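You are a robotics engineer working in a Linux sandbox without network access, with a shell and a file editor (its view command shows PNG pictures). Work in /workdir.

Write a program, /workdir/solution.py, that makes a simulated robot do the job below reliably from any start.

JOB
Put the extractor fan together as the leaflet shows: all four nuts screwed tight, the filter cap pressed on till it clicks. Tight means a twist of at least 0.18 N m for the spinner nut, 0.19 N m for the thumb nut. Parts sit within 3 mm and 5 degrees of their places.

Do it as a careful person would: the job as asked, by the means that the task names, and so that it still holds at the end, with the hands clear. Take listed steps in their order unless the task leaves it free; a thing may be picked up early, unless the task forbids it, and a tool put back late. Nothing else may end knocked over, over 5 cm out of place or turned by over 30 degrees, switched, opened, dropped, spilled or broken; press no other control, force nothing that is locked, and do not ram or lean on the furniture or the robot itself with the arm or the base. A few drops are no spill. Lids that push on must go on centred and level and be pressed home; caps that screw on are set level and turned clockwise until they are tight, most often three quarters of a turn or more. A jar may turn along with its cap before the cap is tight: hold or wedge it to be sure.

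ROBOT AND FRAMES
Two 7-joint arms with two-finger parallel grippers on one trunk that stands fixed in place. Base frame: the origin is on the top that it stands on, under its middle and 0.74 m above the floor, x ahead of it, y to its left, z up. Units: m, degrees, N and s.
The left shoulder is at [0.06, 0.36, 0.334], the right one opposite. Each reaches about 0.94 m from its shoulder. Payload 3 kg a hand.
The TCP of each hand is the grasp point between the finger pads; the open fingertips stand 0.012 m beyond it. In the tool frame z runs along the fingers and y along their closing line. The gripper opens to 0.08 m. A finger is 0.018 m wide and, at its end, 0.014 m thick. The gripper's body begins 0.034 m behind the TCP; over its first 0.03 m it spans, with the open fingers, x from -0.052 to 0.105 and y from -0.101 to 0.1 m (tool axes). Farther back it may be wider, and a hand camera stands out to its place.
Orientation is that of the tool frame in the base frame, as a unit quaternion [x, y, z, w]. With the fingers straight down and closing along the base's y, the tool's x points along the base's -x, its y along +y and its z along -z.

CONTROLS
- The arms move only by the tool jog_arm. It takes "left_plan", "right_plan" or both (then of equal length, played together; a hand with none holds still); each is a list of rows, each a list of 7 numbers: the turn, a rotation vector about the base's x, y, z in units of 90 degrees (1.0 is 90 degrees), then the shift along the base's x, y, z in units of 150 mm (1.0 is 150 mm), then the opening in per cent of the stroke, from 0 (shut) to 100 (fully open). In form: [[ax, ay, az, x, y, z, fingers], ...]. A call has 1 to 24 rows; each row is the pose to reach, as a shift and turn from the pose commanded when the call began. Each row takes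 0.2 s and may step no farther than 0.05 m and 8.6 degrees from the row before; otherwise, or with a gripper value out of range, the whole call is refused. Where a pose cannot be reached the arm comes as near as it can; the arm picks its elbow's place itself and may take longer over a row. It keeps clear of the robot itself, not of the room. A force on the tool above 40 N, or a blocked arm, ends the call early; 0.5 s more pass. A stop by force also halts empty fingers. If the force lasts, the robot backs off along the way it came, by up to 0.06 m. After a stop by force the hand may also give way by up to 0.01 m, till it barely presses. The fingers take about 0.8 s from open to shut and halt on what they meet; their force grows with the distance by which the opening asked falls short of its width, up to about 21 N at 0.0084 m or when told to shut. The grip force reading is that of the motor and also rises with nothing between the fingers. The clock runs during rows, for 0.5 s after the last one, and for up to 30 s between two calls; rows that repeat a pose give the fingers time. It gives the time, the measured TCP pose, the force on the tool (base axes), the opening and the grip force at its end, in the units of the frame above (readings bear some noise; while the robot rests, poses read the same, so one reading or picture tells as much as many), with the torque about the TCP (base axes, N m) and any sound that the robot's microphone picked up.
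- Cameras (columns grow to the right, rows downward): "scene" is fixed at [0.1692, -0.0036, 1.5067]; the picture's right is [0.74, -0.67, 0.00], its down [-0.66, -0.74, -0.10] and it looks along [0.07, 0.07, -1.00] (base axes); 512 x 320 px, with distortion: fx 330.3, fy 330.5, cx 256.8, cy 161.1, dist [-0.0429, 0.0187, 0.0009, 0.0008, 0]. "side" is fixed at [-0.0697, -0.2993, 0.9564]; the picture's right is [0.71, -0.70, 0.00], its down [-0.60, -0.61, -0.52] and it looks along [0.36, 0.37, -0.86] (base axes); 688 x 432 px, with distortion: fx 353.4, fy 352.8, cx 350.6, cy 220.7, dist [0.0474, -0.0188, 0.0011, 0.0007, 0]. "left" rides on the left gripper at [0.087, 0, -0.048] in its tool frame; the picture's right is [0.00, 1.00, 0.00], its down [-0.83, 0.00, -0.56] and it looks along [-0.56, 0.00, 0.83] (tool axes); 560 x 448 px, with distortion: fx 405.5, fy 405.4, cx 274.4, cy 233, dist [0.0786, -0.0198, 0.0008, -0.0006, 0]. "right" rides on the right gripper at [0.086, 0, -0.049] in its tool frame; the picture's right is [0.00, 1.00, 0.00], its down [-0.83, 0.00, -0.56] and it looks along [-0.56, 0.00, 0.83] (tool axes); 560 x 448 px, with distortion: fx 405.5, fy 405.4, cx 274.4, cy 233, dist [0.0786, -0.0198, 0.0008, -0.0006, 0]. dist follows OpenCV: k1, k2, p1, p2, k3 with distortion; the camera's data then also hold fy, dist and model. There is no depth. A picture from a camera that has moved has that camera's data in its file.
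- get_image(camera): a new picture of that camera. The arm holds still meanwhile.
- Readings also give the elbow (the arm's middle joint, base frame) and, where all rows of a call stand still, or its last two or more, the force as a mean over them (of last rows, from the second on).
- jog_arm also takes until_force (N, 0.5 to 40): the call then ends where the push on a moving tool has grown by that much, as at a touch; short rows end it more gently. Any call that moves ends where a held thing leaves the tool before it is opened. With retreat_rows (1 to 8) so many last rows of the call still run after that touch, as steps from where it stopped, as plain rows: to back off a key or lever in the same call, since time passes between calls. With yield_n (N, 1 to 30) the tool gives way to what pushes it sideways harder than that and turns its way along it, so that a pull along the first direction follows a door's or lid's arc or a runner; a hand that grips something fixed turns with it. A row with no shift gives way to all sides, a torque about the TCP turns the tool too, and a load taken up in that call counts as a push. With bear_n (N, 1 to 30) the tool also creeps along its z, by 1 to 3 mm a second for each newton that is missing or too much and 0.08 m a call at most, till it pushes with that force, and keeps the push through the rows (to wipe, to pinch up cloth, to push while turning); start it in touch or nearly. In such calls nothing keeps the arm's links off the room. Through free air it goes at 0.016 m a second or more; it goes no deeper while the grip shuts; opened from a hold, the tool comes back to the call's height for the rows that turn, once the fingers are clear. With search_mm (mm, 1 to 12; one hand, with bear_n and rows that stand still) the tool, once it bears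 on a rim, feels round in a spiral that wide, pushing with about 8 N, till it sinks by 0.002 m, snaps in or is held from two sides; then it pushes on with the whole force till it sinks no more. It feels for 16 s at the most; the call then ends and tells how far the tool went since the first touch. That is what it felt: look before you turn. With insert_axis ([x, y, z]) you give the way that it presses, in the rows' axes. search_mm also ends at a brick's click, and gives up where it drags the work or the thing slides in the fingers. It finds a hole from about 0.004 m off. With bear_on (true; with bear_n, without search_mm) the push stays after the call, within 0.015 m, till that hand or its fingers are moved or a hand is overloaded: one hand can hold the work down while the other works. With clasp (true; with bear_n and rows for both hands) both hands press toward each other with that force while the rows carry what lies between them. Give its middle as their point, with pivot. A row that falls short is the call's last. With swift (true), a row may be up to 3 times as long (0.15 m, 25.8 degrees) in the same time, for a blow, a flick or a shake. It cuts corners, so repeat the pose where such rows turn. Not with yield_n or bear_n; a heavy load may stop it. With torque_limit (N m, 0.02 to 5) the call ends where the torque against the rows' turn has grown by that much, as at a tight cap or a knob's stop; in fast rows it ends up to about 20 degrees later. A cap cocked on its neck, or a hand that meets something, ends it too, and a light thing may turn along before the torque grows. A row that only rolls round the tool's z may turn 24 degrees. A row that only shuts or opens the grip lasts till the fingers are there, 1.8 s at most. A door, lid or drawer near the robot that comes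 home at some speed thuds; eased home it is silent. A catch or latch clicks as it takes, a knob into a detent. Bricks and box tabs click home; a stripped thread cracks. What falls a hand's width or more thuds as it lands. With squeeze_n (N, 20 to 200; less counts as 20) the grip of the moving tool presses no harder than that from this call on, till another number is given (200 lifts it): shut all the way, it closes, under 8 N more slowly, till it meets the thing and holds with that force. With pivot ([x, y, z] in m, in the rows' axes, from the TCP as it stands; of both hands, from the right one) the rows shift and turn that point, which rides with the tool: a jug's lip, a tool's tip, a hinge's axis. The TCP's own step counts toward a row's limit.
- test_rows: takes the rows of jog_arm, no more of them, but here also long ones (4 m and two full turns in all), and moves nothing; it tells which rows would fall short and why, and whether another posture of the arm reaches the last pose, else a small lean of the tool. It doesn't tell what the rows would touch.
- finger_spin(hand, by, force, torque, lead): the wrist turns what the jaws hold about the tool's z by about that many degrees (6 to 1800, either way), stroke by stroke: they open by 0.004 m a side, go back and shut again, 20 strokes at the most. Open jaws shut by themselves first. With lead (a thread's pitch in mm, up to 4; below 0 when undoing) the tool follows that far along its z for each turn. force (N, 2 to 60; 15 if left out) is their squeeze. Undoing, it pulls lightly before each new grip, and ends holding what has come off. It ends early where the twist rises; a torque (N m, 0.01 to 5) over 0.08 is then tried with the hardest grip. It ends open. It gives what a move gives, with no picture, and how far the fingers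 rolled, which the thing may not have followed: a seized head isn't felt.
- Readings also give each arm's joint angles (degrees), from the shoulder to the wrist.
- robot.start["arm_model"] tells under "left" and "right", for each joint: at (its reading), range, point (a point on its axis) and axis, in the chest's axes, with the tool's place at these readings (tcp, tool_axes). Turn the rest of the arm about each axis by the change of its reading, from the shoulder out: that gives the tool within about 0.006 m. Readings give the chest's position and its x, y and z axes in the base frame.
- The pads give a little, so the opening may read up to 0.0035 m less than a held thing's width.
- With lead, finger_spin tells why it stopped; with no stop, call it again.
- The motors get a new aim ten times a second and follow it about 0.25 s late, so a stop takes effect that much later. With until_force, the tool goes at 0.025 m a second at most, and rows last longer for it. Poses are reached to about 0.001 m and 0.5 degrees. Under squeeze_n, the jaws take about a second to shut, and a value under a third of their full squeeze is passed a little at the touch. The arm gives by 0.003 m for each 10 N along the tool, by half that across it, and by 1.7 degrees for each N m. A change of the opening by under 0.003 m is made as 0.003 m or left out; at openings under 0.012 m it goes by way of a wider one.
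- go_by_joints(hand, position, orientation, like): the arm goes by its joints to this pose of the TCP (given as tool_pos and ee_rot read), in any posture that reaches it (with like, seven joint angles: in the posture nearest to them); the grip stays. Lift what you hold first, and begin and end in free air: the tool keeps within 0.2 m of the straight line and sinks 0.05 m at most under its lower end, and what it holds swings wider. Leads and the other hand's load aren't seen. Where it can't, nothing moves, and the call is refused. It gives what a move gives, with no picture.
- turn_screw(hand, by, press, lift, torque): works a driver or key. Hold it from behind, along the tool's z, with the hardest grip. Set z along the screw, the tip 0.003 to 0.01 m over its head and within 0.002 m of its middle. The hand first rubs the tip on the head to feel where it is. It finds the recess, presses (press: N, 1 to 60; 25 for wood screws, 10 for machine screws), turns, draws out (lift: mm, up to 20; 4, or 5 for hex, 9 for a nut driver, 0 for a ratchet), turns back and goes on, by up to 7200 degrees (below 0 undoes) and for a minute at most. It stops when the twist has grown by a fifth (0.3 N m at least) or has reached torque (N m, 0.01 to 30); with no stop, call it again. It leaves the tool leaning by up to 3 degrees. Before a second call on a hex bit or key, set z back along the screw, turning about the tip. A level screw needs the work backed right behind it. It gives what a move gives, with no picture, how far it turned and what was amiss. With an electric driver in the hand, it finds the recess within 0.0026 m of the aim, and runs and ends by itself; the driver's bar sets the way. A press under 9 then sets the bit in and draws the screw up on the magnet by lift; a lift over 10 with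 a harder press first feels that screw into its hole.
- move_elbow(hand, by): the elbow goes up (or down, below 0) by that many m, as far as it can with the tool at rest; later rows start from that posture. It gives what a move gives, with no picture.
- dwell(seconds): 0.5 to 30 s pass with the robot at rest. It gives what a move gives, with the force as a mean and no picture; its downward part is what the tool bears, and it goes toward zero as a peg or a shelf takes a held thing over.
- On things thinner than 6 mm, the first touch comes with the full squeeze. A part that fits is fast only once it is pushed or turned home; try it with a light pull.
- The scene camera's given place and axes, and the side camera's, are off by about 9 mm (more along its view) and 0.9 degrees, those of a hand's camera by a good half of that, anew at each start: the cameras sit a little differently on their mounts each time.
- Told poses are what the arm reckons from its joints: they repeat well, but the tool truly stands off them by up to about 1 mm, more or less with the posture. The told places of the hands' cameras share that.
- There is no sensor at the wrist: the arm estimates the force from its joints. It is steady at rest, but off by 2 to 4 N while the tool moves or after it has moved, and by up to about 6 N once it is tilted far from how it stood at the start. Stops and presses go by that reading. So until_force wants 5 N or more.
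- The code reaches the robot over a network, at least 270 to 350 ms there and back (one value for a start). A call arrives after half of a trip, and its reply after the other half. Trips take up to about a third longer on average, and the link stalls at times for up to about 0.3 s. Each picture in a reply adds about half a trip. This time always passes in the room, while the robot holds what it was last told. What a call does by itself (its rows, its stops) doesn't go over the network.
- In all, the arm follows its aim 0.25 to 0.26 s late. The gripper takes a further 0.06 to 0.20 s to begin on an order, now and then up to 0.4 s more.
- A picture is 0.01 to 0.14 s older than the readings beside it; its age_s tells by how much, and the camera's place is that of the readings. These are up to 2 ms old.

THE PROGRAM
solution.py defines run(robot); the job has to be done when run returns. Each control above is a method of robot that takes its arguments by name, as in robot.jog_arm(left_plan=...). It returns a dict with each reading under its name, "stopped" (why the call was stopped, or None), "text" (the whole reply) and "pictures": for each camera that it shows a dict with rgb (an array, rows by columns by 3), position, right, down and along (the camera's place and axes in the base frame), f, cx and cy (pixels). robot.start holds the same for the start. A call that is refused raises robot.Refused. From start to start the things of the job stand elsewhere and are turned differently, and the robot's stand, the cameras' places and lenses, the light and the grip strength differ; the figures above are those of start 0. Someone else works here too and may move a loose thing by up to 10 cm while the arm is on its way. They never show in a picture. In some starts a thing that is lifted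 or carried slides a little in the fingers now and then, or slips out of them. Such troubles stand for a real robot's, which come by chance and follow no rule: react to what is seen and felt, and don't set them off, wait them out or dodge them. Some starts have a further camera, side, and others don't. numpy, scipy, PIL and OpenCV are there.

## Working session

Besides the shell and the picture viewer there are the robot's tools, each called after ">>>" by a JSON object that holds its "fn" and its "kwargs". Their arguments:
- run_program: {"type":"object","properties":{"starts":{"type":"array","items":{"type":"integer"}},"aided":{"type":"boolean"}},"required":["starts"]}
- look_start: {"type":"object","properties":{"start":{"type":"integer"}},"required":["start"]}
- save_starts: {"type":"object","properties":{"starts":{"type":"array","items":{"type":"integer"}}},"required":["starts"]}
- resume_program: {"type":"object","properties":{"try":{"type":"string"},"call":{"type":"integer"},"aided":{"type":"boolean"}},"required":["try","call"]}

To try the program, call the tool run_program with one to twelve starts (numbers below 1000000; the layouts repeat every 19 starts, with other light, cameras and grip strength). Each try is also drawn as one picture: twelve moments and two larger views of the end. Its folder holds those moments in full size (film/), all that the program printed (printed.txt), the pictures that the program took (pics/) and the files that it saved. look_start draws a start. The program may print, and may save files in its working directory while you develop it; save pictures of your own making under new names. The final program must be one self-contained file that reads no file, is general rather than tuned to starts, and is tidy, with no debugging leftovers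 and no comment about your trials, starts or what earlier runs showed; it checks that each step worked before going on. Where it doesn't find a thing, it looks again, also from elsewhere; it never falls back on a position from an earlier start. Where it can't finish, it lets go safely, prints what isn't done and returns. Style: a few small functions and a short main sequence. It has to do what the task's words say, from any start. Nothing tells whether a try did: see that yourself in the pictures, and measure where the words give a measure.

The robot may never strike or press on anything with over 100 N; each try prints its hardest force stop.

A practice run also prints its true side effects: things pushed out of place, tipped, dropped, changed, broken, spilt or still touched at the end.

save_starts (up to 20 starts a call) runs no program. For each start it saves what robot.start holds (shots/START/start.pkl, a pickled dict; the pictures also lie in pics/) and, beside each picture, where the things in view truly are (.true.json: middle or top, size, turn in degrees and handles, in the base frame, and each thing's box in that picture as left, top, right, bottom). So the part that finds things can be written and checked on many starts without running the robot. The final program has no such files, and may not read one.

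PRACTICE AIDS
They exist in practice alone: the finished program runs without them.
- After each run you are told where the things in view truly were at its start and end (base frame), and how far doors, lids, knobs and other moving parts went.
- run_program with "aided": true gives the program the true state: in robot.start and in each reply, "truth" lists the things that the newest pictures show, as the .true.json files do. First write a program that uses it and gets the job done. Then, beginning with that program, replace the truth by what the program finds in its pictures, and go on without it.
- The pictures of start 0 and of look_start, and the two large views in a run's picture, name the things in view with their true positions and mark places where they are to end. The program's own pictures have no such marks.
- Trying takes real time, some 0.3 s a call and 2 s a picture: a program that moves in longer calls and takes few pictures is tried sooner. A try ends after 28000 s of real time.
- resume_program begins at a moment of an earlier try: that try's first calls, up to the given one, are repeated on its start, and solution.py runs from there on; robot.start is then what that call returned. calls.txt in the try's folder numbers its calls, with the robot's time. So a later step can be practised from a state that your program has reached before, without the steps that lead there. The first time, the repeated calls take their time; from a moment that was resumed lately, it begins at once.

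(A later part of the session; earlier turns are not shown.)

>>> {"fn": "run_program", "kwargs": {"starts": [120,121,122,123,124,125,126,127,128,129], "aided": false}}

```text
start 120: the program ran to its end; ended at 1466 s after 453 calls; force stops 0; side effects: none; picture: runs/044_start120/film.png
truly, at the start (base frame, m): fan housing middle [0.299, 0.337, 0.042], turned 177.0 degrees; impeller middle [0.162, 0.114, 0.013], turned 94.0 degrees; rubber sleeve middle [0.44, 0.232, 0.01], turned -136.0 degrees; rubber sleeve middle [0.415, 0.149, 0.01], turned -68.0 degrees; rubber sleeve middle [0.468, 0.323, 0.01], turned 113.0 degrees; fan grille middle [0.32, 0.566, 0.015], turned 92.0 degrees; grease filter middle [0.351, -0.241, 0.009], turned -115.0 degrees; spinner nut middle [0.456, -0.051, 0.01], turned -63.0 degrees; thumb nut middle [0.373, 0.067, 0.008], turned -94.0 degrees; thumb nut middle [0.211, -0.026, 0.008], turned 167.0 degrees; thumb nut middle [0.292, 0.123, 0.008], turned 102.0 degrees; filter cap middle [0.587, 0.556, 0.009], turned -110.0 degrees; leaflet middle [0.611, 0.159, 0.133], turned -93.0 degrees
truly, at the end (base frame, m): fan housing middle [0.362, -0.046, 0.042], turned 104.0 degrees; impeller middle [0.362, -0.045, 0.049], turned 50.0 degrees; rubber sleeve middle [0.276, -0.068, 0.056], turned -67.0 degrees; rubber sleeve middle [0.423, -0.109, 0.056], turned -103.0 degrees; rubber sleeve middle [0.386, 0.04, 0.056], turned 39.0 degrees; fan grille middle [0.365, -0.036, 0.081], turned -16.0 degrees; grease filter middle [0.363, -0.045, 0.079], turned -75.0 degrees; spinner nut middle [0.362, -0.046, 0.072], turned 151.0 degrees; thumb nut middle [0.276, -0.067, 0.079], turned -171.0 degrees; thumb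 nut middle [0.423, -0.109, 0.079], turned 64.0 degrees; thumb nut middle [0.386, 0.039, 0.079], turned 81.0 degrees; filter cap middle [0.362, -0.045, 0.098], turned 180.0 degrees
The fan is put together.

start 121: the program ran to its end; ended at 1436 s after 447 calls; force stops 0; side effects: none; picture: runs/044_start121/film.png
truly, at the start (base frame, m): fan housing middle [0.203, 0.17, 0.042], turned -88.0 degrees; impeller middle [0.179, -0.091, 0.013], turned -41.0 degrees; rubber sleeve middle [0.43, 0.224, 0.01], turned 98.0 degrees; rubber sleeve middle [0.467, 0.283, 0.01], turned -150.0 degrees; rubber sleeve middle [0.428, 0.4, 0.01], turned -90.0 degrees; fan grille middle [0.243, 0.465, 0.015], turned -159.0 degrees; grease filter middle [0.272, -0.319, 0.009], turned -174.0 degrees; spinner nut middle [0.421, 0.169, 0.01], turned -141.0 degrees; thumb nut middle [0.362, -0.181, 0.008], turned 112.0 degrees; thumb nut middle [0.458, -0.173, 0.008], turned 128.0 degrees; thumb nut middle [0.484, -0.31, 0.008], turned -160.0 degrees; filter cap middle [0.526, 0.444, 0.009], turned -94.0 degrees; leaflet middle [0.605, 0.031, 0.133], turned -94.0 degrees; leaflet middle [0.623, -0.545, 0.133], turned -90.0 degrees
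truly, at the end (base frame, m): fan housing middle [0.331, 0.013, 0.042], turned -129.0 degrees; impeller middle [0.333, 0.012, 0.049], turned -33.0 degrees; rubber sleeve middle [0.398, -0.043, 0.056], turned 51.0 degrees; rubber sleeve middle [0.248, -0.018, 0.056], turned 154.0 degrees; rubber sleeve middle [0.345, 0.1, 0.056], turned -145.0 degrees; fan grille middle [0.322, 0.01, 0.081], turned 111.0 degrees; grease filter middle [0.331, 0.012, 0.079], turned -144.0 degrees; spinner nut middle [0.331, 0.013, 0.072], turned -147.0 degrees; thumb nut middle [0.399, -0.043, 0.079], turned 116.0 degrees; thumb nut middle [0.248, -0.018, 0.079], turned -49.0 degrees; thumb nut middle [0.345, 0.1, 0.079], turned -83.0 degrees; filter cap middle [0.331, 0.013, 0.098], turned -154.0 degrees
The fan is put together.

start 122: the program ran to its end; ended at 1594 s after 499 calls; force stops 1, the hardest at 40 N; side effects: none; picture: runs/044_start122/film.png
truly, at the start (base frame, m): fan housing middle [0.361, 0.308, 0.042], turned -94.0 degrees; impeller middle [0.147, 0.095, 0.013], turned -174.0 degrees; rubber sleeve middle [0.461, 0.621, 0.01], turned -90.0 degrees; rubber sleeve middle [0.505, 0.644, 0.01], turned 45.0 degrees; rubber sleeve middle [0.421, 0.451, 0.01], turned -17.0 degrees; fan grille middle [0.11, 0.639, 0.015], turned 151.0 degrees; grease filter middle [0.188, -0.116, 0.009], turned 99.0 degrees; spinner nut middle [0.181, 0.28, 0.01], turned 48.0 degrees; thumb nut middle [0.342, 0.02, 0.008], turned 91.0 degrees; thumb nut middle [0.345, 0.144, 0.008], turned -113.0 degrees; thumb nut middle [0.467, 0.045, 0.008], turned -109.0 degrees; filter cap middle [0.384, 0.637, 0.009], turned -97.0 degrees; leaflet middle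 [0.614, 0.246, 0.133], turned -90.0 degrees; leaflet middle [0.624, -0.345, 0.133], turned -90.0 degrees
truly, at the end (base frame, m): fan housing middle [0.363, -0.015, 0.042], turned -111.0 degrees; impeller middle [0.363, -0.013, 0.049], turned 109.0 degrees; rubber sleeve middle [0.295, -0.07, 0.056], turned 167.0 degrees; rubber sleeve middle [0.35, 0.072, 0.056], turned -42.0 degrees; rubber sleeve middle [0.445, -0.046, 0.056], turned -71.0 degrees; fan grille middle [0.362, -0.005, 0.081], turned 9.0 degrees; grease filter middle [0.365, -0.014, 0.079], turned 109.0 degrees; spinner nut middle [0.363, -0.015, 0.072], turned -90.0 degrees; thumb nut middle [0.445, -0.047, 0.079], turned 25.0 degrees; thumb nut middle [0.295, -0.07, 0.079], turned -174.0 degrees; thumb nut middle [0.35, 0.072, 0.079], turned -87.0 degrees; filter cap middle [0.364, -0.015, 0.098], turned 173.0 degrees; amber soap bottle middle [0.36, -0.45, 0.052], turned -94.0 degrees; leaflet middle [0.624, -0.345, 0.133], turned -90.0 degrees
The fan is put together.

start 123: the program ran to its end; ended at 1942 s after 626 calls; force stops 0; side effects: none; picture: runs/044_start123/film.png
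truly, at the start (base frame, m): fan housing middle [0.288, 0.33, 0.042], turned 3.0 degrees; impeller middle [0.175, 0.108, 0.013], turned 10.0 degrees; rubber sleeve middle [0.396, 0.121, 0.01], turned 127.0 degrees; rubber sleeve middle [0.437, 0.286, 0.01], turned 77.0 degrees; rubber sleeve middle [0.437, 0.186, 0.01], turned -138.0 degrees; fan grille middle [0.303, 0.648, 0.015], turned -169.0 degrees; grease filter middle [0.327, -0.189, 0.009], turned 159.0 degrees; spinner nut middle [0.463, 0.112, 0.01], turned -59.0 degrees; thumb nut middle [0.434, -0.007, 0.008], turned 74.0 degrees; thumb nut middle [0.307, 0.123, 0.008], turned 13.0 degrees; thumb nut middle [0.305, 0.04, 0.008], turned 28.0 degrees; filter cap middle [0.472, 0.581, 0.009], turned -97.0 degrees; leaflet middle [0.614, 0.243, 0.133], turned -93.0 degrees
truly, at the end (base frame, m): fan housing middle [0.409, -0.099, 0.042], turned -91.0 degrees; impeller middle [0.41, -0.1, 0.049], turned -42.0 degrees; rubber sleeve middle [0.364, -0.174, 0.056], turned 142.0 degrees; rubber sleeve middle [0.497, -0.101, 0.056], turned 3.0 degrees; rubber sleeve middle [0.367, -0.022, 0.056], turned -78.0 degrees; fan grille middle [0.404, -0.091, 0.081], turned 29.0 degrees; grease filter middle [0.408, -0.099, 0.079], turned 170.0 degrees; spinner nut middle [0.409, -0.099, 0.072], turned -30.0 degrees; thumb nut middle [0.363, -0.174, 0.079], turned 57.0 degrees; thumb nut middle [0.497, -0.101, 0.079], turned -12.0 degrees; thumb nut middle [0.367, -0.022, 0.079], turned -20.0 degrees; filter cap middle [0.409, -0.099, 0.097], turned 179.0 degrees; leaflet middle [0.624, -0.445, 0.133], turned -90.0 degrees
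Mishap: the thumb nut slipped out of the fingers
Mishap: the spinner nut slipped out of the fingers
Mishap: the sleeve slipped out of the fingers
The fan is put together.

start 124: the program ran to its end; ended at 1732 s after 565 calls; force stops 0; side effects: none; picture: runs/044_start124/film.png
truly, at the start (base frame, m): fan housing middle [0.261, 0.313, 0.042], turned -74.0 degrees; impeller middle [0.218, 0.041, 0.013], turned 79.0 degrees; rubber sleeve middle [0.389, 0.12, 0.01], turned 162.0 degrees; rubber sleeve middle [0.244, 0.15, 0.01], turned -68.0 degrees; rubber sleeve middle [0.408, 0.321, 0.01], turned -177.0 degrees; fan grille middle [0.5, 0.636, 0.015], turned -122.0 degrees; grease filter middle [0.098, -0.159, 0.009], turned -75.0 degrees; spinner nut middle [0.487, -0.004, 0.01], turned -21.0 degrees; thumb nut middle [0.451, 0.197, 0.008], turned 28.0 degrees; thumb nut middle [0.368, 0.021, 0.008], turned 158.0 degrees; thumb nut middle [0.275, -0.253, 0.008], turned 175.0 degrees; filter cap middle [0.466, 0.336, 0.009], turned -82.0 degrees; leaflet middle [0.619, 0.182, 0.133], turned -89.0 degrees
truly, at the end (base frame, m): fan housing middle [0.413, -0.124, 0.042], turned 156.0 degrees; impeller middle [0.414, -0.122, 0.049], turned 75.0 degrees; rubber sleeve middle [0.376, -0.204, 0.056], turned 167.0 degrees; rubber sleeve middle [0.361, -0.052, 0.056], turned -110.0 degrees; rubber sleeve middle [0.5, -0.115, 0.056], turned 127.0 degrees; fan grille middle [0.408, -0.132, 0.081], turned 156.0 degrees; grease filter middle [0.413, -0.123, 0.079], turned 15.0 degrees; spinner nut middle [0.413, -0.124, 0.072], turned 7.0 degrees; thumb nut middle [0.501, -0.114, 0.079], turned -68.0 degrees; thumb nut middle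 [0.377, -0.204, 0.079], turned 108.0 degrees; thumb nut middle [0.361, -0.052, 0.079], turned 90.0 degrees; filter cap middle [0.412, -0.123, 0.098], turned -162.0 degrees; leaflet middle [0.624, -0.445, 0.133], turned -90.0 degrees
Mishap: the sleeve is not where it was
The fan is put together.

start 125: the program ran to its end; ended at 1518 s after 463 calls; force stops 0; side effects: none; picture: runs/044_start125/film.png
truly, at the start (base frame, m): fan housing middle [0.321, 0.29, 0.042], turned 98.0 degrees; impeller middle [0.245, 0.084, 0.013], turned 176.0 degrees; rubber sleeve middle [0.361, 0.706, 0.01], turned 79.0 degrees; rubber sleeve middle [0.426, 0.584, 0.01], turned -19.0 degrees; rubber sleeve middle [0.394, 0.751, 0.01], turned -92.0 degrees; fan grille middle [0.265, 0.555, 0.015], turned 105.0 degrees; grease filter middle [0.344, -0.133, 0.009], turned -93.0 degrees; spinner nut middle [0.101, 0.079, 0.01], turned 27.0 degrees; thumb nut middle [0.498, -0.004, 0.008], turned -93.0 degrees; thumb nut middle [0.463, 0.097, 0.008], turned 134.0 degrees; thumb nut middle [0.586, -0.003, 0.008], turned 31.0 degrees; filter cap middle [0.542, 0.689, 0.009], turned -127.0 degrees; leaflet middle [0.618, 0.351, 0.133], turned -88.0 degrees
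truly, at the end (base frame, m): fan housing middle [0.384, -0.04, 0.042], turned 67.0 degrees; impeller middle [0.382, -0.04, 0.049], turned -175.0 degrees; rubber sleeve middle [0.303, -0.004, 0.056], turned -30.0 degrees; rubber sleeve middle [0.394, -0.127, 0.056], turned -103.0 degrees; rubber sleeve middle [0.455, 0.013, 0.056], turned 172.0 degrees; fan grille middle [0.392, -0.034, 0.081], turned -53.0 degrees; grease filter middle [0.384, -0.04, 0.079], turned -84.0 degrees; spinner nut middle [0.384, -0.04, 0.072], turned -128.0 degrees; thumb nut middle [0.303, -0.005, 0.079], turned -172.0 degrees; thumb nut middle [0.394, -0.127, 0.079], turned 118.0 degrees; thumb nut middle [0.454, 0.013, 0.079], turned -44.0 degrees; filter cap middle [0.385, -0.04, 0.098], turned 163.0 degrees; amber soap bottle middle [0.36, -0.45, 0.052], turned -94.0 degrees; leaflet middle [0.624, -0.345, 0.133], turned -90.0 degrees
The fan is put together.

start 126: the program ran to its end; ended at 1662 s after 513 calls; force stops 1, the hardest at 40 N; side effects: none; picture: runs/044_start126/film.png
truly, at the start (base frame, m): fan housing middle [0.293, 0.339, 0.042], turned -93.0 degrees; impeller middle [0.123, 0.117, 0.013], turned -176.0 degrees; rubber sleeve middle [0.473, 0.319, 0.01], turned -54.0 degrees; rubber sleeve middle [0.299, 0.186, 0.01], turned -3.0 degrees; rubber sleeve middle [0.447, 0.513, 0.01], turned 104.0 degrees; fan grille middle [0.226, 0.615, 0.015], turned 53.0 degrees; grease filter middle [0.181, -0.096, 0.009], turned 20.0 degrees; spinner nut middle [0.46, -0.106, 0.01], turned -14.0 degrees; thumb nut middle [0.421, 0.175, 0.008], turned 164.0 degrees; thumb nut middle [0.286, 0.076, 0.008], turned 169.0 degrees; thumb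 nut middle [0.472, 0.021, 0.008], turned 172.0 degrees; filter cap middle [0.456, 0.635, 0.009], turned -116.0 degrees; leaflet middle [0.618, 0.169, 0.133], turned -90.0 degrees
truly, at the end (base frame, m): fan housing middle [0.419, -0.131, 0.042], turned -167.0 degrees; impeller middle [0.418, -0.13, 0.049], turned 116.0 degrees; rubber sleeve middle [0.335, -0.105, 0.056], turned -169.0 degrees; rubber sleeve middle [0.439, -0.217, 0.056], turned -49.0 degrees; rubber sleeve middle [0.484, -0.072, 0.056], turned 10.0 degrees; fan grille middle [0.426, -0.125, 0.081], turned -48.0 degrees; grease filter middle [0.42, -0.132, 0.079], turned 50.0 degrees; spinner nut middle [0.419, -0.131, 0.072], turned -27.0 degrees; thumb nut middle [0.484, -0.072, 0.079], turned 88.0 degrees; thumb nut middle [0.335, -0.105, 0.079], turned 131.0 degrees; thumb nut middle [0.438, -0.217, 0.079], turned 65.0 degrees; filter cap middle [0.42, -0.132, 0.098], turned 154.0 degrees; leaflet middle [0.624, -0.445, 0.133], turned -90.0 degrees
Mishap: the impeller slipped out of the fingers
The fan is put together.

start 127: the program ran to its end; ended at 1468 s after 460 calls; force stops 0; side effects: none; picture: runs/044_start127/film.png
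truly, at the start (base frame, m): fan housing middle [0.262, 0.315, 0.042], turned -20.0 degrees; impeller middle [0.173, 0.05, 0.013], turned 131.0 degrees; rubber sleeve middle [0.409, 0.537, 0.01], turned -71.0 degrees; rubber sleeve middle [0.496, 0.195, 0.01], turned -25.0 degrees; rubber sleeve middle [0.37, 0.648, 0.01], turned 178.0 degrees; fan grille middle [0.148, 0.595, 0.015], turned 46.0 degrees; grease filter middle [0.149, -0.226, 0.009], turned -91.0 degrees; spinner nut middle [0.467, -0.132, 0.01], turned 127.0 degrees; thumb nut middle [0.433, 0.209, 0.008], turned -84.0 degrees; thumb nut middle [0.458, -0.039, 0.008], turned 20.0 degrees; thumb nut middle [0.449, 0.131, 0.008], turned 78.0 degrees; filter cap middle [0.459, 0.317, 0.009], turned -67.0 degrees; leaflet middle [0.626, 0.188, 0.133], turned -91.0 degrees
truly, at the end (base frame, m): fan housing middle [0.339, 0.015, 0.042], turned -103.0 degrees; impeller middle [0.338, 0.016, 0.049], turned 128.0 degrees; rubber sleeve middle [0.279, -0.049, 0.056], turned -136.0 degrees; rubber sleeve middle [0.425, -0.005, 0.056], turned 69.0 degrees; fan grille middle [0.349, 0.013, 0.081], turned -104.0 degrees; grease filter middle [0.339, 0.016, 0.079], turned -22.0 degrees; spinner nut middle [0.339, 0.015, 0.072], turned 102.0 degrees; thumb nut middle [0.425, -0.005, 0.079], turned -113.0 degrees; thumb nut middle [0.314, 0.1, 0.079], turned 46.0 degrees; thumb nut middle [0.279, -0.049, 0.079], turned 69.0 degrees; filter cap middle [0.34, 0.015, 0.098], turned -147.0 degrees; leaflet middle [0.624, -0.445, 0.133], turned -90.0 degrees
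The fan is put together.

start 128: the program ran to its end; ended at 2258 s after 767 calls; force stops 2, the hardest at 40 N; side effects: none; picture: runs/044_start128/film.png
truly, at the start (base frame, m): fan housing middle [0.258, 0.191, 0.042], turned 95.0 degrees; impeller middle [0.205, -0.031, 0.013], turned -14.0 degrees; rubber sleeve middle [0.472, 0.258, 0.01], turned 68.0 degrees; rubber sleeve middle [0.477, 0.333, 0.01], turned 156.0 degrees; fan grille middle [0.263, 0.483, 0.015], turned 107.0 degrees; grease filter middle [0.344, -0.23, 0.009], turned 178.0 degrees; spinner nut middle [0.405, 0.111, 0.01], turned -106.0 degrees; thumb nut middle [0.379, 0.034, 0.008], turned -103.0 degrees; thumb nut middle [0.228, -0.235, 0.008], turned -8.0 degrees; thumb nut middle [0.367, -0.099, 0.008], turned -71.0 degrees; filter cap middle [0.456, 0.57, 0.009], turned -58.0 degrees; leaflet middle [0.624, 0.247, 0.133], turned -89.0 degrees; leaflet middle [0.624, -0.445, 0.133], turned -90.0 degrees
truly, at the end (base frame, m): fan housing middle [0.391, -0.038, 0.042], turned 45.0 degrees; impeller middle [0.392, -0.04, 0.049], turned -84.0 degrees; rubber sleeve middle [0.369, -0.123, 0.056], turned -29.0 degrees; rubber sleeve middle [0.329, 0.024, 0.056], turned 56.0 degrees; rubber sleeve middle [0.476, -0.015, 0.056], turned 169.0 degrees; fan grille middle [0.385, -0.032, 0.081], turned 45.0 degrees; grease filter middle [0.392, -0.038, 0.079], turned -152.0 degrees; spinner nut middle [0.391, -0.038, 0.072], turned -147.0 degrees; thumb nut middle [0.476, -0.015, 0.079], turned -121.0 degrees; thumb nut middle [0.329, 0.024, 0.079], turned -84.0 degrees; thumb nut middle [0.369, -0.123, 0.079], turned 164.0 degrees; filter cap middle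 [0.425, 0.32, 0.009], turned -96.0 degrees; leaflet middle [0.624, -0.445, 0.133], turned -90.0 degrees
Mishap: the cap slipped out of the fingers
Mishap: the cap does not click
Mishap: the cap does not click
Mishap: the cap does not click
Mishap: the cap does not click
Mishap: the cap does not click
Mishap: the cap does not click
Mishap: the cap does not click
Giving up. Not done: cap

start 129: the program ran to its end; ended at 1636 s after 506 calls; force stops 0; side effects: none; picture: runs/044_start129/film.png
truly, at the start (base frame, m): fan housing middle [0.261, 0.353, 0.042], turned 90.0 degrees; impeller middle [0.253, 0.154, 0.013], turned 79.0 degrees; rubber sleeve middle [0.392, 0.248, 0.01], turned -161.0 degrees; rubber sleeve middle [0.298, 0.535, 0.01], turned 146.0 degrees; rubber sleeve middle [0.395, 0.635, 0.01], turned 27.0 degrees; fan grille middle [0.163, 0.627, 0.015], turned 11.0 degrees; grease filter middle [0.24, -0.065, 0.009], turned -178.0 degrees; spinner nut middle [0.444, 0.145, 0.01], turned -145.0 degrees; thumb nut middle [0.379, 0.028, 0.008], turned 122.0 degrees; thumb nut middle [0.456, 0.037, 0.008], turned 111.0 degrees; thumb nut middle [0.371, 0.088, 0.008], turned 115.0 degrees; filter cap middle [0.514, 0.707, 0.009], turned -127.0 degrees; leaflet middle [0.624, -0.345, 0.133], turned -90.0 degrees; leaflet middle [0.595, 0.279, 0.133], turned -90.0 degrees
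truly, at the end (base frame, m): fan housing middle [0.385, -0.061, 0.042], turned 32.0 degrees; impeller middle [0.386, -0.06, 0.049], turned 20.0 degrees; rubber sleeve middle [0.342, -0.138, 0.056], turned -152.0 degrees; rubber sleeve middle [0.338, 0.014, 0.056], turned 22.0 degrees; rubber sleeve middle [0.472, -0.058, 0.056], turned -54.0 degrees; fan grille middle [0.393, -0.061, 0.081], turned -88.0 degrees; grease filter middle [0.385, -0.061, 0.079], turned -167.0 degrees; spinner nut middle [0.385, -0.061, 0.072], turned -88.0 degrees; thumb nut middle [0.338, 0.013, 0.079], turned 5.0 degrees; thumb nut middle [0.473, -0.059, 0.079], turned 123.0 degrees; thumb nut middle [0.343, -0.139, 0.079], turned 77.0 degrees; filter cap middle [0.384, -0.061, 0.097], turned 143.0 degrees; amber soap bottle middle [0.36, -0.45, 0.052], turned -94.0 degrees; leaflet middle [0.624, -0.345, 0.133], turned -90.0 degrees
Mishap: the thumb nut is not where it was
The fan is put together.
```

```bash
cd /workdir; ls runs/044_start128; cat runs/044_start128/printed.txt | head -60; cat runs/044_start128/calls.txt | tail -80
```

```text
calls.txt
film
film.png
pics
printed.txt
solution.py
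Mishap: the cap slipped out of the fingers
Mishap: the cap does not click
Mishap: the cap does not click
Mishap: the cap does not click
Mishap: the cap does not click
Mishap: the cap does not click
Mishap: the cap does not click
Mishap: the cap does not click
Giving up. Not done: cap
688 2047.2 s get_image
689 2050.5 s jog_arm
690 2050.8 s get_image
691 2053.1 s jog_arm
692 2053.5 s get_image
693 2071.0 s test_rows
694 2076.9 s jog_arm
695 2079.2 s jog_arm
696 2079.6 s get_image
697 2080.5 s get_image
698 2082.8 s jog_arm
699 2084.0 s jog_arm
700 2087.8 s jog_arm
701 2090.7 s jog_arm
702 2092.0 s jog_arm
703 2093.7 s jog_arm
704 2095.0 s jog_arm
705 2100.3 s jog_arm
706 2102.3 s jog_arm
707 2102.7 s get_image
708 2105.6 s jog_arm
709 2106.0 s get_image
710 2108.1 s jog_arm
711 2108.4 s get_image
712 2112.7 s jog_arm
713 2113.1 s get_image
714 2116.0 s jog_arm
715 2116.3 s get_image
716 2120.7 s jog_arm
717 2121.1 s get_image
718 2123.7 s jog_arm
719 2124.1 s get_image
720 2126.7 s jog_arm
721 2127.1 s get_image
722 2130.1 s jog_arm
723 2130.5 s get_image
724 2149.2 s test_rows
725 2154.9 s jog_arm
726 2157.2 s jog_arm
727 2157.6 s get_image
728 2158.5 s get_image
729 2161.1 s jog_arm
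730 2162.2 s jog_arm
731 2166.1 s jog_arm
732 2169.0 s jog_arm
733 2170.1 s jog_arm
734 2171.8 s jog_arm
735 2173.1 s jog_arm
736 2178.4 s jog_arm
737 2181.1 s jog_arm
738 2181.5 s get_image
739 2184.6 s jog_arm
740 2185.0 s get_image
741 2187.8 s jog_arm
742 2188.2 s get_image
743 2192.6 s jog_arm
744 2193.0 s get_image
745 2196.6 s jog_arm
746 2197.0 s get_image
747 2200.6 s jog_arm
748 2201.0 s get_image
749 2203.7 s jog_arm
750 2204.0 s get_image
751 2206.5 s jog_arm
752 2206.9 s get_image
753 2210.0 s jog_arm
754 2210.4 s get_image
755 2228.8 s test_rows
756 2234.5 s jog_arm
757 2236.8 s jog_arm
758 2237.2 s get_image
759 2238.2 s get_image
760 2240.6 s jog_arm
761 2241.9 s jog_arm
762 2245.8 s jog_arm
763 2248.7 s jog_arm
764 2249.8 s jog_arm
765 2251.7 s jog_arm
766 2253.0 s jog_arm
767 2258.3 s jog_arm
```

```bash
cd /workdir; cat src/f_job.py
```

```text
# ---------------------------------------------------------------- the job

# Where each arm looks at the table from, as (distance, bearing, height, roll, pitch); it waits at the last.
LOOKOUTS = {"left": [(.48, 15, .42, 0, 25), (.50, -22, .42, 0, 25), (.38, -35, .45, 0, 34), (.38, 20, .45, 65, 15),
                     (.34, 22, .48, 0, 34)],
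            "right": [(.42, 55, .45, 0, 34), (.52, 42, .42, 0, 25), (.48, 15, .42, 0, 25), (.36, -5, .48, 0, 34)]}


class Job:
    """What is known of the table, and the moves that are made on it."""

    def __init__(self, robot):
        self.robot = robot
        self.arms = [Arm(robot, side) for side in LOOKOUTS]
        self.wanted = [name for name, kind in KINDS.items() for _ in range(kind.count) if name != "housing"]
        self.loose, self.fan, self.room, self.bare, self.bench = [], None, None, None, None

    def things(self, but=None):
        """All parts that stand on the table."""
        away = [but] + [arm.held for arm in self.arms]
        return [thing for thing in [self.fan, *self.loose] if thing not in away]

    def next_seat(self):
        return self.fan.seat_for(self.wanted[0], self.wanted.count(self.wanted[0]))

    # ---- looking

    def look_round(self, aside=0):
        """Pictures of the whole table from both hands, from their lookouts or from beside them."""
        views = []
        for arm in self.arms:
            arm.asked, own = 0.08, []
            for lookout in LOOKOUTS[arm.side]:
                arm.go(arm.at(*np.add(lookout, aside)))
                own.append(arm.look())
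            arm.camera.wood = np.median([np.percentile(view.tint[:320], 35) for view in own])
            views += own
        return views

    def calibrate_cameras(self, views):
        """Turns each hand round over some small parts to learn how its camera sits."""
        marks = identify(views, [name for name in self.wanted if "nut" in name or name in ("impeller", "sleeve")])
        in_sight = sum(np.exp(-((distance_to(mark.xy) - 0.06) / 0.04) ** 2) for mark in marks)
        shared = np.all([arm.zone(0.34, 0.60) for arm in self.arms], axis=0) & (TABLE[..., 0] < 0.43)
        spot = TABLE.reshape(-1, 2)[np.argmax(in_sight * shared + shared)]
        for arm in self.arms:
            radius, azimuth = arm.bearing_of(spot)
            own = [view for view in views if view.camera is arm.camera]
            arm.go(arm.at(radius, azimuth, 0.25, arm.mid_roll - 135, 0))
            for roll in range(-135, 136, 54):
                arm.go(arm.at(radius, azimuth, 0.135, arm.mid_roll + roll, 0))
                arm.straighten()
                own.append(arm.look())
            self.park(arm)
            calibrate(arm.camera, own, marks)

    def find_parts(self, views):
        """Finds the fan and the parts that are still to go on it; tells whether all are there."""
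        for housing in identify(views, ["housing"]):
            self.fan = self.fan or housing
            self.fan.pose[:2] = housing.xy
        if self.fan:
            stand(self.fan, views)
            self.loose = identify(views, self.wanted, [self.fan])
        if self.bare is not None:
            self.loose = with_fallen(self.loose, self.wanted, lumps(views, self.bare), self.fan)
        return len(self.loose) == len(self.wanted)

    def survey(self):
        """Finds the parts and all that is in the way; looks again from elsewhere if a part is missing."""
        views = self.look_round()
        if not self.room:
            self.calibrate_cameras(views)
        complete = self.find_parts(views)
        if not complete:
            views += self.look_round(aside=(0.03, -8, -0.04, 0, 0))
            complete = self.find_parts(views)
        need(self.fan, "the housing is not in sight")
        self.room = Room(views, self.things())
        if complete and self.bare is None:
            self.bare = self.room.fixed == 0

    def inspect(self, arm):
        """How far above its seat the hand's camera shows the next part on its pin; None if it is not there."""
        view, seat, whole = arm.look(), self.next_seat(), deepcopy(self.fan)
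        whole.take_in(seat)
        locate(whole, view, [], seat.at_studs)
        self.fan.pose = whole.pose
        return rise_of(self.next_seat(), self.fan, view)

    # ---- moving

    def park(self, arm):
        waiting = arm.at(*LOOKOUTS[arm.side][-1])
        if np.linalg.norm(arm.pose[:3] - waiting[:3]) > 0.02:
            radius, azimuth, z, roll, pitch = arm.bearings(arm.pose)
            above = arm.at(np.clip(radius, 0.34, 0.65), azimuth, max(z, 0.30), roll, min(pitch, 25))
            by_the_wall = self.room and above[1] > self.room.wall - 0.2
            try:
                arm.go(above, arm.swung(above, 20 if by_the_wall else 0), waiting)
            except Mishap:
                arm.go_by_joints(waiting)
            arm.straighten()

    def make_way(self, arm):
        for other in self.arms:
            if other is not arm:
                self.park(other)

    def routes(self, arm, goal, step):
        """Ways to the goal, the best first: the shortest or, with a load, those that lead over bare wood."""
        ways = [[arm.swung(arm.pose, swing), arm.swung(goal, swing)] for swing in (0, 20, 40)]
        toll = np.ones(TABLE.shape[:2])
        if arm.held:
            _, azimuth, *rest = (arm.bearings(arm.pose) + arm.bearings(goal)) / 2
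            turns = [arm.at(radius, azimuth + swing, *rest)
                     for radius, swing in product((.36, .44, .52, .60), (-30, -15, 0, 15, 30))]
            ways += [[turn] for turn in turns if turn[0] > 0.2]
            toll += 6 * (self.room.space(self.things()) < arm.held.radius + 0.008)
        routes = [np.array(arm.path([*way, goal], step, turn=4)) for way in ways]
        return sorted(routes, key=lambda route: toll[cells_of(route[1:])] @ np.hypot(*np.diff(route[:, :2].T)))

    def travel(self, arm, goal):
        """Moves the hand to the goal, clear of the wall and over all that is in the way, but no higher than that."""
        self.make_way(arm)
        heights, step = self.room.heights(self.things(), 0.008), 0.012 if arm.held else 0.02
        for route in self.routes(arm, goal, step):
            route[1:-1, 2] = min(arm.pose[2], goal[2])
            points = np.array([arm.outline(pose) for pose in route])
            if points[..., 1].max() < self.room.wall - 0.005:
                least = route[:, 2] + np.maximum(0.025 - headroom(points, heights).min(1), 0)
                least[1:-1] = ndimage.maximum_filter1d(least[1:-1], 5)
                ahead = step * np.arange(len(route))
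                route[:, 2] = (least - np.abs(ahead[:, None] - ahead)).max(1)
                return arm.go(route[0], *route[::2], route[-1], goal, step=2.1 * step)
        raise Mishap("the wall is in the way")

    def grips(self, thing, arms, among, pitches=(-20, 0, 15, 25, 35, 45), headings=ALL_ROUND):
        """The arms and poses, the best first, in which a hand stands at the thing's grip and clear of all else."""
        maps = [self.room.heights(among, margin, thing) for margin in (0.006, 0.016, 0.03)]
        if thing.tipped and not thing.upside_down:
            headings = thing.lean + CROSSWISE
        hand, options = hand_points(opening_for(thing)), []
        for arm, pitch, heading in product(arms, pitches, headings):
            pose = thing.grip_pose(heading, pitch)
            roll, points = arm.bearings(pose)[3], pose[:3] + attitude(pose).apply(hand)
            wrist = arm.bearings(pose - [*attitude(pose).apply([0, 0, 0.207]), 0, 0])[0]
            near = [np.mean(headroom(points, heights) < 0.0015) for heights in maps]
            if (near[0] == 0 and points[:, 1].max() < self.room.wall - 0.015 and 0.315 - pitch / 1500 < wrist < 0.79
                    and abs(roll - arm.mid_roll) < 130):
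                level = thing.righting(heading, pitch)
                strain = (abs(level) / 15 + 3 * (level != 0) + 3 * (max(level, pitch) < 0) - 8 * (level != pitch)
                          + abs(roll - arm.mid_roll) / 300 + 8 * max(abs(wrist - 0.53) - 0.17, 0)
                          + 0.2 * (arm.pose[2] > 0.4))
                crowded = np.linalg.norm(pose[:2] - arm.other_base) < (0.3 if thing.lying else 0.25)
                options.append((10 * (sum(near) + crowded + (abs(roll) > 55 and pitch > 0)) + strain, arm, pose))
        return [option[1:] for option in sorted(options, key=lambda option: option[0])]

    def plan(self, thing, arms, **choices):
        """The best of the thing's grips that the arm reaches from where it is; None if there is none."""
        options = self.grips(thing, arms, self.things(), **choices)
        for arm, pose in options[:4] + options[4::3]:
            self.make_way(arm)
            if arm.reaches([raised(pose, 0.1), pose]):
                return arm, pose
        return None

    def out_of_the_way(self, part, others=(), **choices):
        """Whether the part, where it stands, leaves room for the fan and can be taken from beside it."""
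        gap = np.linalg.norm(part.xy - self.bench.xy) - self.bench.radius
        return gap > max(part.radius + 0.015, 0.06) and self.grips(part, self.arms, [self.bench, *others], **choices)

    # ---- handling loose parts

    def approach(self, thing):
        """Brings an open hand just over the thing and measures its place; follows it if it has been moved."""
        for _ in range(4):
            arm, pose = need(self.plan(thing, self.arms), f"no hand gets at the {thing.name}")
            arm.asked, before = opening_for(thing), deepcopy(thing)
            self.travel(arm, raised(pose, 0.10))
            for lower in (0.04, 0.02):
                need(locate(thing, arm.look(), self.things(but=thing)) > 0.13, f"the {thing.name} is not where it was")
                planned, pose = pose, thing.grip_pose(*pose[3:])
                turned = abs(thing.axis @ before.axis) < 0.99 or thing.upside_down != before.upside_down
                if turned or np.linalg.norm(pose - planned) > 0.008:
                    break
                arm.go(raised(pose, lower))
            else:
                return arm, pose
        raise Mishap(f"the {thing.name} does not keep its place")

    def take(self, thing):
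        """Grips the thing and lifts it a little; gives the arm that holds it."""
        arm, pose = self.approach(thing)
        arm.lower(pose)
        need(arm.pose[2] < pose[2] + 0.003, f"the fingers met something above the {thing.name}")
        arm.close_on(thing)
        arm.hold(thing)
        arm.go(raised(pose, 0.025), step=0.01)
        return arm

    def put_down(self, arm):
        """Stands the held thing on the first of its places that the hand gets at; the last is where it came from."""
        name = arm.held.name
        first = [(Thing(name, self.bench.xy), ALL_ROUND)] if arm.held is self.fan else []
        for there, headings in chain(first, self.free_places(arm), [(Thing(name, arm.held.xy), ALL_ROUND)]):
            if way := self.plan(there, [arm], pitches=[arm.level], headings=headings):
                pose = arm.aim(there, way[1])
                pose[2] = max(pose[2], 0.019 if arm.level else 0.016)
                self.travel(arm, raised(pose, 0.025))
                arm.lower(raised(pose, -0.002))
                if arm.pose[2] < pose[2] + 0.02:
                    arm.held.pose = arm.carried(arm.pose).pose * [1, 1, 0, 0, 0, 1]
                    return arm.let_go(arm.held)
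        arm.level = arm.taken_at
        raise Mishap(f"there is no room to put the {name} down")

    def free_places(self, arm):
        """The held part at places where a hand can take it again, the best first, with the headings to put it there."""
        space = self.room.space([self.bench, *self.things()]) - arm.held.radius
        good = (space > 0.015) & arm.zone(0.34 - arm.level / 300, 0.72 - arm.level / 300)
        good &= np.any([one.zone(0.34, 0.72) & ~other.zone(0, 0.26) for one, other in permutations(self.arms)], axis=0)
        cost = distance_to(arm.pose[:2]) - 5 * np.minimum(space, 0.07) - 4 * np.minimum(self.room.space([]), 0.13)
        cost += arm.held.lying * ((TABLE[..., 0] < 0.26) | (distance_to(arm.other_base) < 0.42))
        for spot in TABLE[good][np.argsort(cost[good])][::200][:30]:
            place = Thing(arm.held.name, spot)
            if self.out_of_the_way(place, self.things(), pitches=[0]):
                yield place, self.headings_to_lay(arm, spot) if arm.stays_lying else ALL_ROUND

    def headings_to_lay(self, arm, spot):
        """The headings with which a part that stays lying is left there so that a hand can then stand it up."""
        parts = {heading: Thing(arm.held.name, [*spot, *arm.held.pose[2:5], np.radians(heading + arm.twist)])
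                 for heading in arm.bearing_of(spot)[1] + CROSSWISE}
        return [heading for heading, part in parts.items()
                for taker, pose in self.grips(part, self.arms, self.things())[:1]
                if part.righting(*pose[3:]) != pose[4] and abs(taker.bearings(pose)[3]) < 30]

    def set_up(self, _again):
        """Clears a place that both hands reach all round, and stands the housing there."""
        good = np.all([arm.zone(0.43, 0.66) for arm in self.arms], axis=0)
        good &= (self.room.space([]) > 0.13) & (self.room.heights([], 0.2) < 0.115)
        need(good.any(), "there is no room to work in")
        near = [distance_to(part.xy) < self.fan.radius + max(part.radius + 0.02, 0.065) for part in self.loose]
        cost = np.sum(near, axis=0) - ndimage.distance_transform_edt(good) / 100
        self.bench = Thing("housing", TABLE[good][np.argmin(cost[good])])
        self.bench.bulk.append(Tube(0, 0, 0, self.bench.radius + 0.005, 0, KINDS["cap"].pin))
        for part in self.loose:
            if not self.out_of_the_way(part):
                self.put_down(self.take(part))
        if np.linalg.norm(self.fan.xy - self.bench.xy) > 0.01:
            self.put_down(self.take(self.fan))
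        need(np.linalg.norm(self.fan.xy - self.bench.xy) < 0.02, "the housing did not get to its place")

    # ---- putting parts on the fan

    def fetch(self, name):
        """Takes a loose part of that name in an upright hand, and gives that arm."""
        parts = sorted(self.loose, key=lambda part: np.linalg.norm(part.xy - self.fan.xy))
        part = next((part for part in parts if part.name == name and self.plan(part, self.arms)), None)
        for _ in range(5):
            arm = self.take(need(part, f"no {name} is in sight and in reach"))
            if arm.level == 0 and not part.tipped:
                return arm
            self.put_down(arm)
        raise Mishap(f"no upright hand gets at the {name}")

    def over_seat(self, arm):
        """Brings the hand over the next seat and measures the fan from there; gives the hand's pose."""
        for _ in range(4):
            seat = self.next_seat()
            keyed = seat.keyed and arm.held
            headings = np.degrees(seat.pose[5]) - arm.twist + [0, 120, 240] if keyed else ALL_ROUND
            _, pose = need(self.plan(seat, [arm], pitches=[0], headings=headings), "the hand does not get at the fan")
            self.travel(arm, raised(pose, seat.slide + 0.035))
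            blockers = [arm.carried(arm.pose)] if arm.held else []
            need(locate(self.fan, arm.look(), blockers, seat.at_studs) > 0.2, "the fan is not where it was")
            if np.linalg.norm(self.next_seat().xy - pose[:2]) < 0.008:
                return pose
        raise Mishap("the fan does not keep its place")

    def slip_on(self, arm):
        """Lowers the held part over its pin till it rests, feeling for the pin if it stands on the tip."""
        pose, seat = self.over_seat(arm), self.next_seat()
        pose, rise = arm.aim(seat, pose), THREAD * ("nut" in seat.name)
        arm.go(raised(pose, seat.slide + 0.008))
        allowed = 0.0025
        for _ in range(3):
            need(arm.lower(raised(pose, rise - 0.006)), f"the {seat.name} found nothing to rest on")
            if arm.pose[2] < pose[2] + rise + allowed:
                break
            arm.bear(7, search_mm=4)
            pose[:2], allowed = arm.pose[:2], min((seat.slide - rise) * 0.6, 0.008)
        else:
            raise Mishap(f"the {seat.name} does not go on")
        need(arm.pose[2] > pose[2] + rise - 0.0045, f"the {seat.name} sinks too far")
        if seat.keyed:
            arm.look()
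            need(abs(arm.aim(seat, pose)[3] - pose[3]) < 4, f"the {seat.name} lies beside its studs")
        self.loose.remove(arm.held)
        arm.let_go(seat)

    def screw(self, arm):
        """Turns the nut down till it is tight. That may drag the fan, so the hand is set on afresh for each spell."""
        for _ in range(5):
            seat = self.next_seat()
            pose = arm.at(*arm.bearing_of(seat.xy), seat.pose[2] + 0.019, arm.mid_roll, 0)
            arm.asked = opening_for(seat)
            arm.go(raised(pose, 0.04), raised(pose, 0.04), raised(pose, 0.018))
            arm.lower(pose)
            arm.close_on(seat)
            if seated := arm.spin(seat):
                arm.tighten(seat)
            self.fan.pose[:2] += arm.pose[:2] - seat.xy
            arm.let_go(seat)
            rise = self.inspect(arm)
            if seated or rise is None:
                return rise
        raise Mishap(f"the {seat.name} does not get tight")

    def press(self, arm):
        """Presses on the middle of the cap with the shut fingers."""
        seat = self.next_seat()
        pose = np.r_[seat.xy, seat.pose[2] + 0.022, arm.pose[3], 0]
        arm.grip(0)
        arm.go(raised(pose, 0.025))
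        arm.lower(pose)
        arm.bear(28)
        arm.jog(arm.rows([raised(arm.pose, 0.025)]))
        arm.let_go(seat)
        need(any(one.heard_click for one in self.arms), "the cap does not click")
        return self.inspect(arm)

    def fit(self, again):
        """Puts the next part in its place on the fan and makes it fast. An earlier attempt may have got part way."""
        name, rise = self.wanted[0], None
        if again:
            arm = min(self.arms, key=lambda one: abs(np.linalg.norm(one.base - self.next_seat().xy) - 0.5))
            self.over_seat(arm)
            rise = self.inspect(arm)
        if rise is None:
            arm = self.fetch(name)
            self.slip_on(arm)
            rise = self.inspect(arm)
        if rise is not None and "nut" in name:
            rise = self.screw(arm)
        if rise is not None and name == "cap":
            rise = self.press(arm)
        need(rise is not None and rise < 0.0035, f"the {name} is not seen in its place")
        self.fan.take_in(self.next_seat())
        self.wanted.pop(0)

    def free_hands(self):
        """Puts down whatever a hand holds, and parks the arms."""
        for arm in self.arms:
            if arm.held:
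                try:
                    arm.go(raised(arm.pose, 0.05))
                    self.put_down(arm)
                except Mishap:
                    arm.go_by_joints(arm.at(0.42, -25 * arm.sign, 0.22, arm.mid_roll, 0))
                    raise
        for arm in self.arms:
            self.park(arm)


def attempt(job, step):
    """Does the step; after a mishap it frees the hands, looks at the table afresh and tries again."""
    for count in range(8):
        try:
            if count or not job.room:
                job.free_hands()
                job.survey()
            return step(count > 0)
        except (Mishap, job.robot.Refused) as trouble:
            print("Mishap:", trouble)
    raise Mishap("too many mishaps in one step")


def run(robot):
    job = Job(robot)
    try:
        attempt(job, job.set_up)
        while job.wanted:
            attempt(job, job.fit)
        print("The fan is put together.")
    except Mishap:
        print("Giving up. Not done:", ", ".join(job.wanted))
    with suppress(Mishap, robot.Refused):
        job.free_hands()
```

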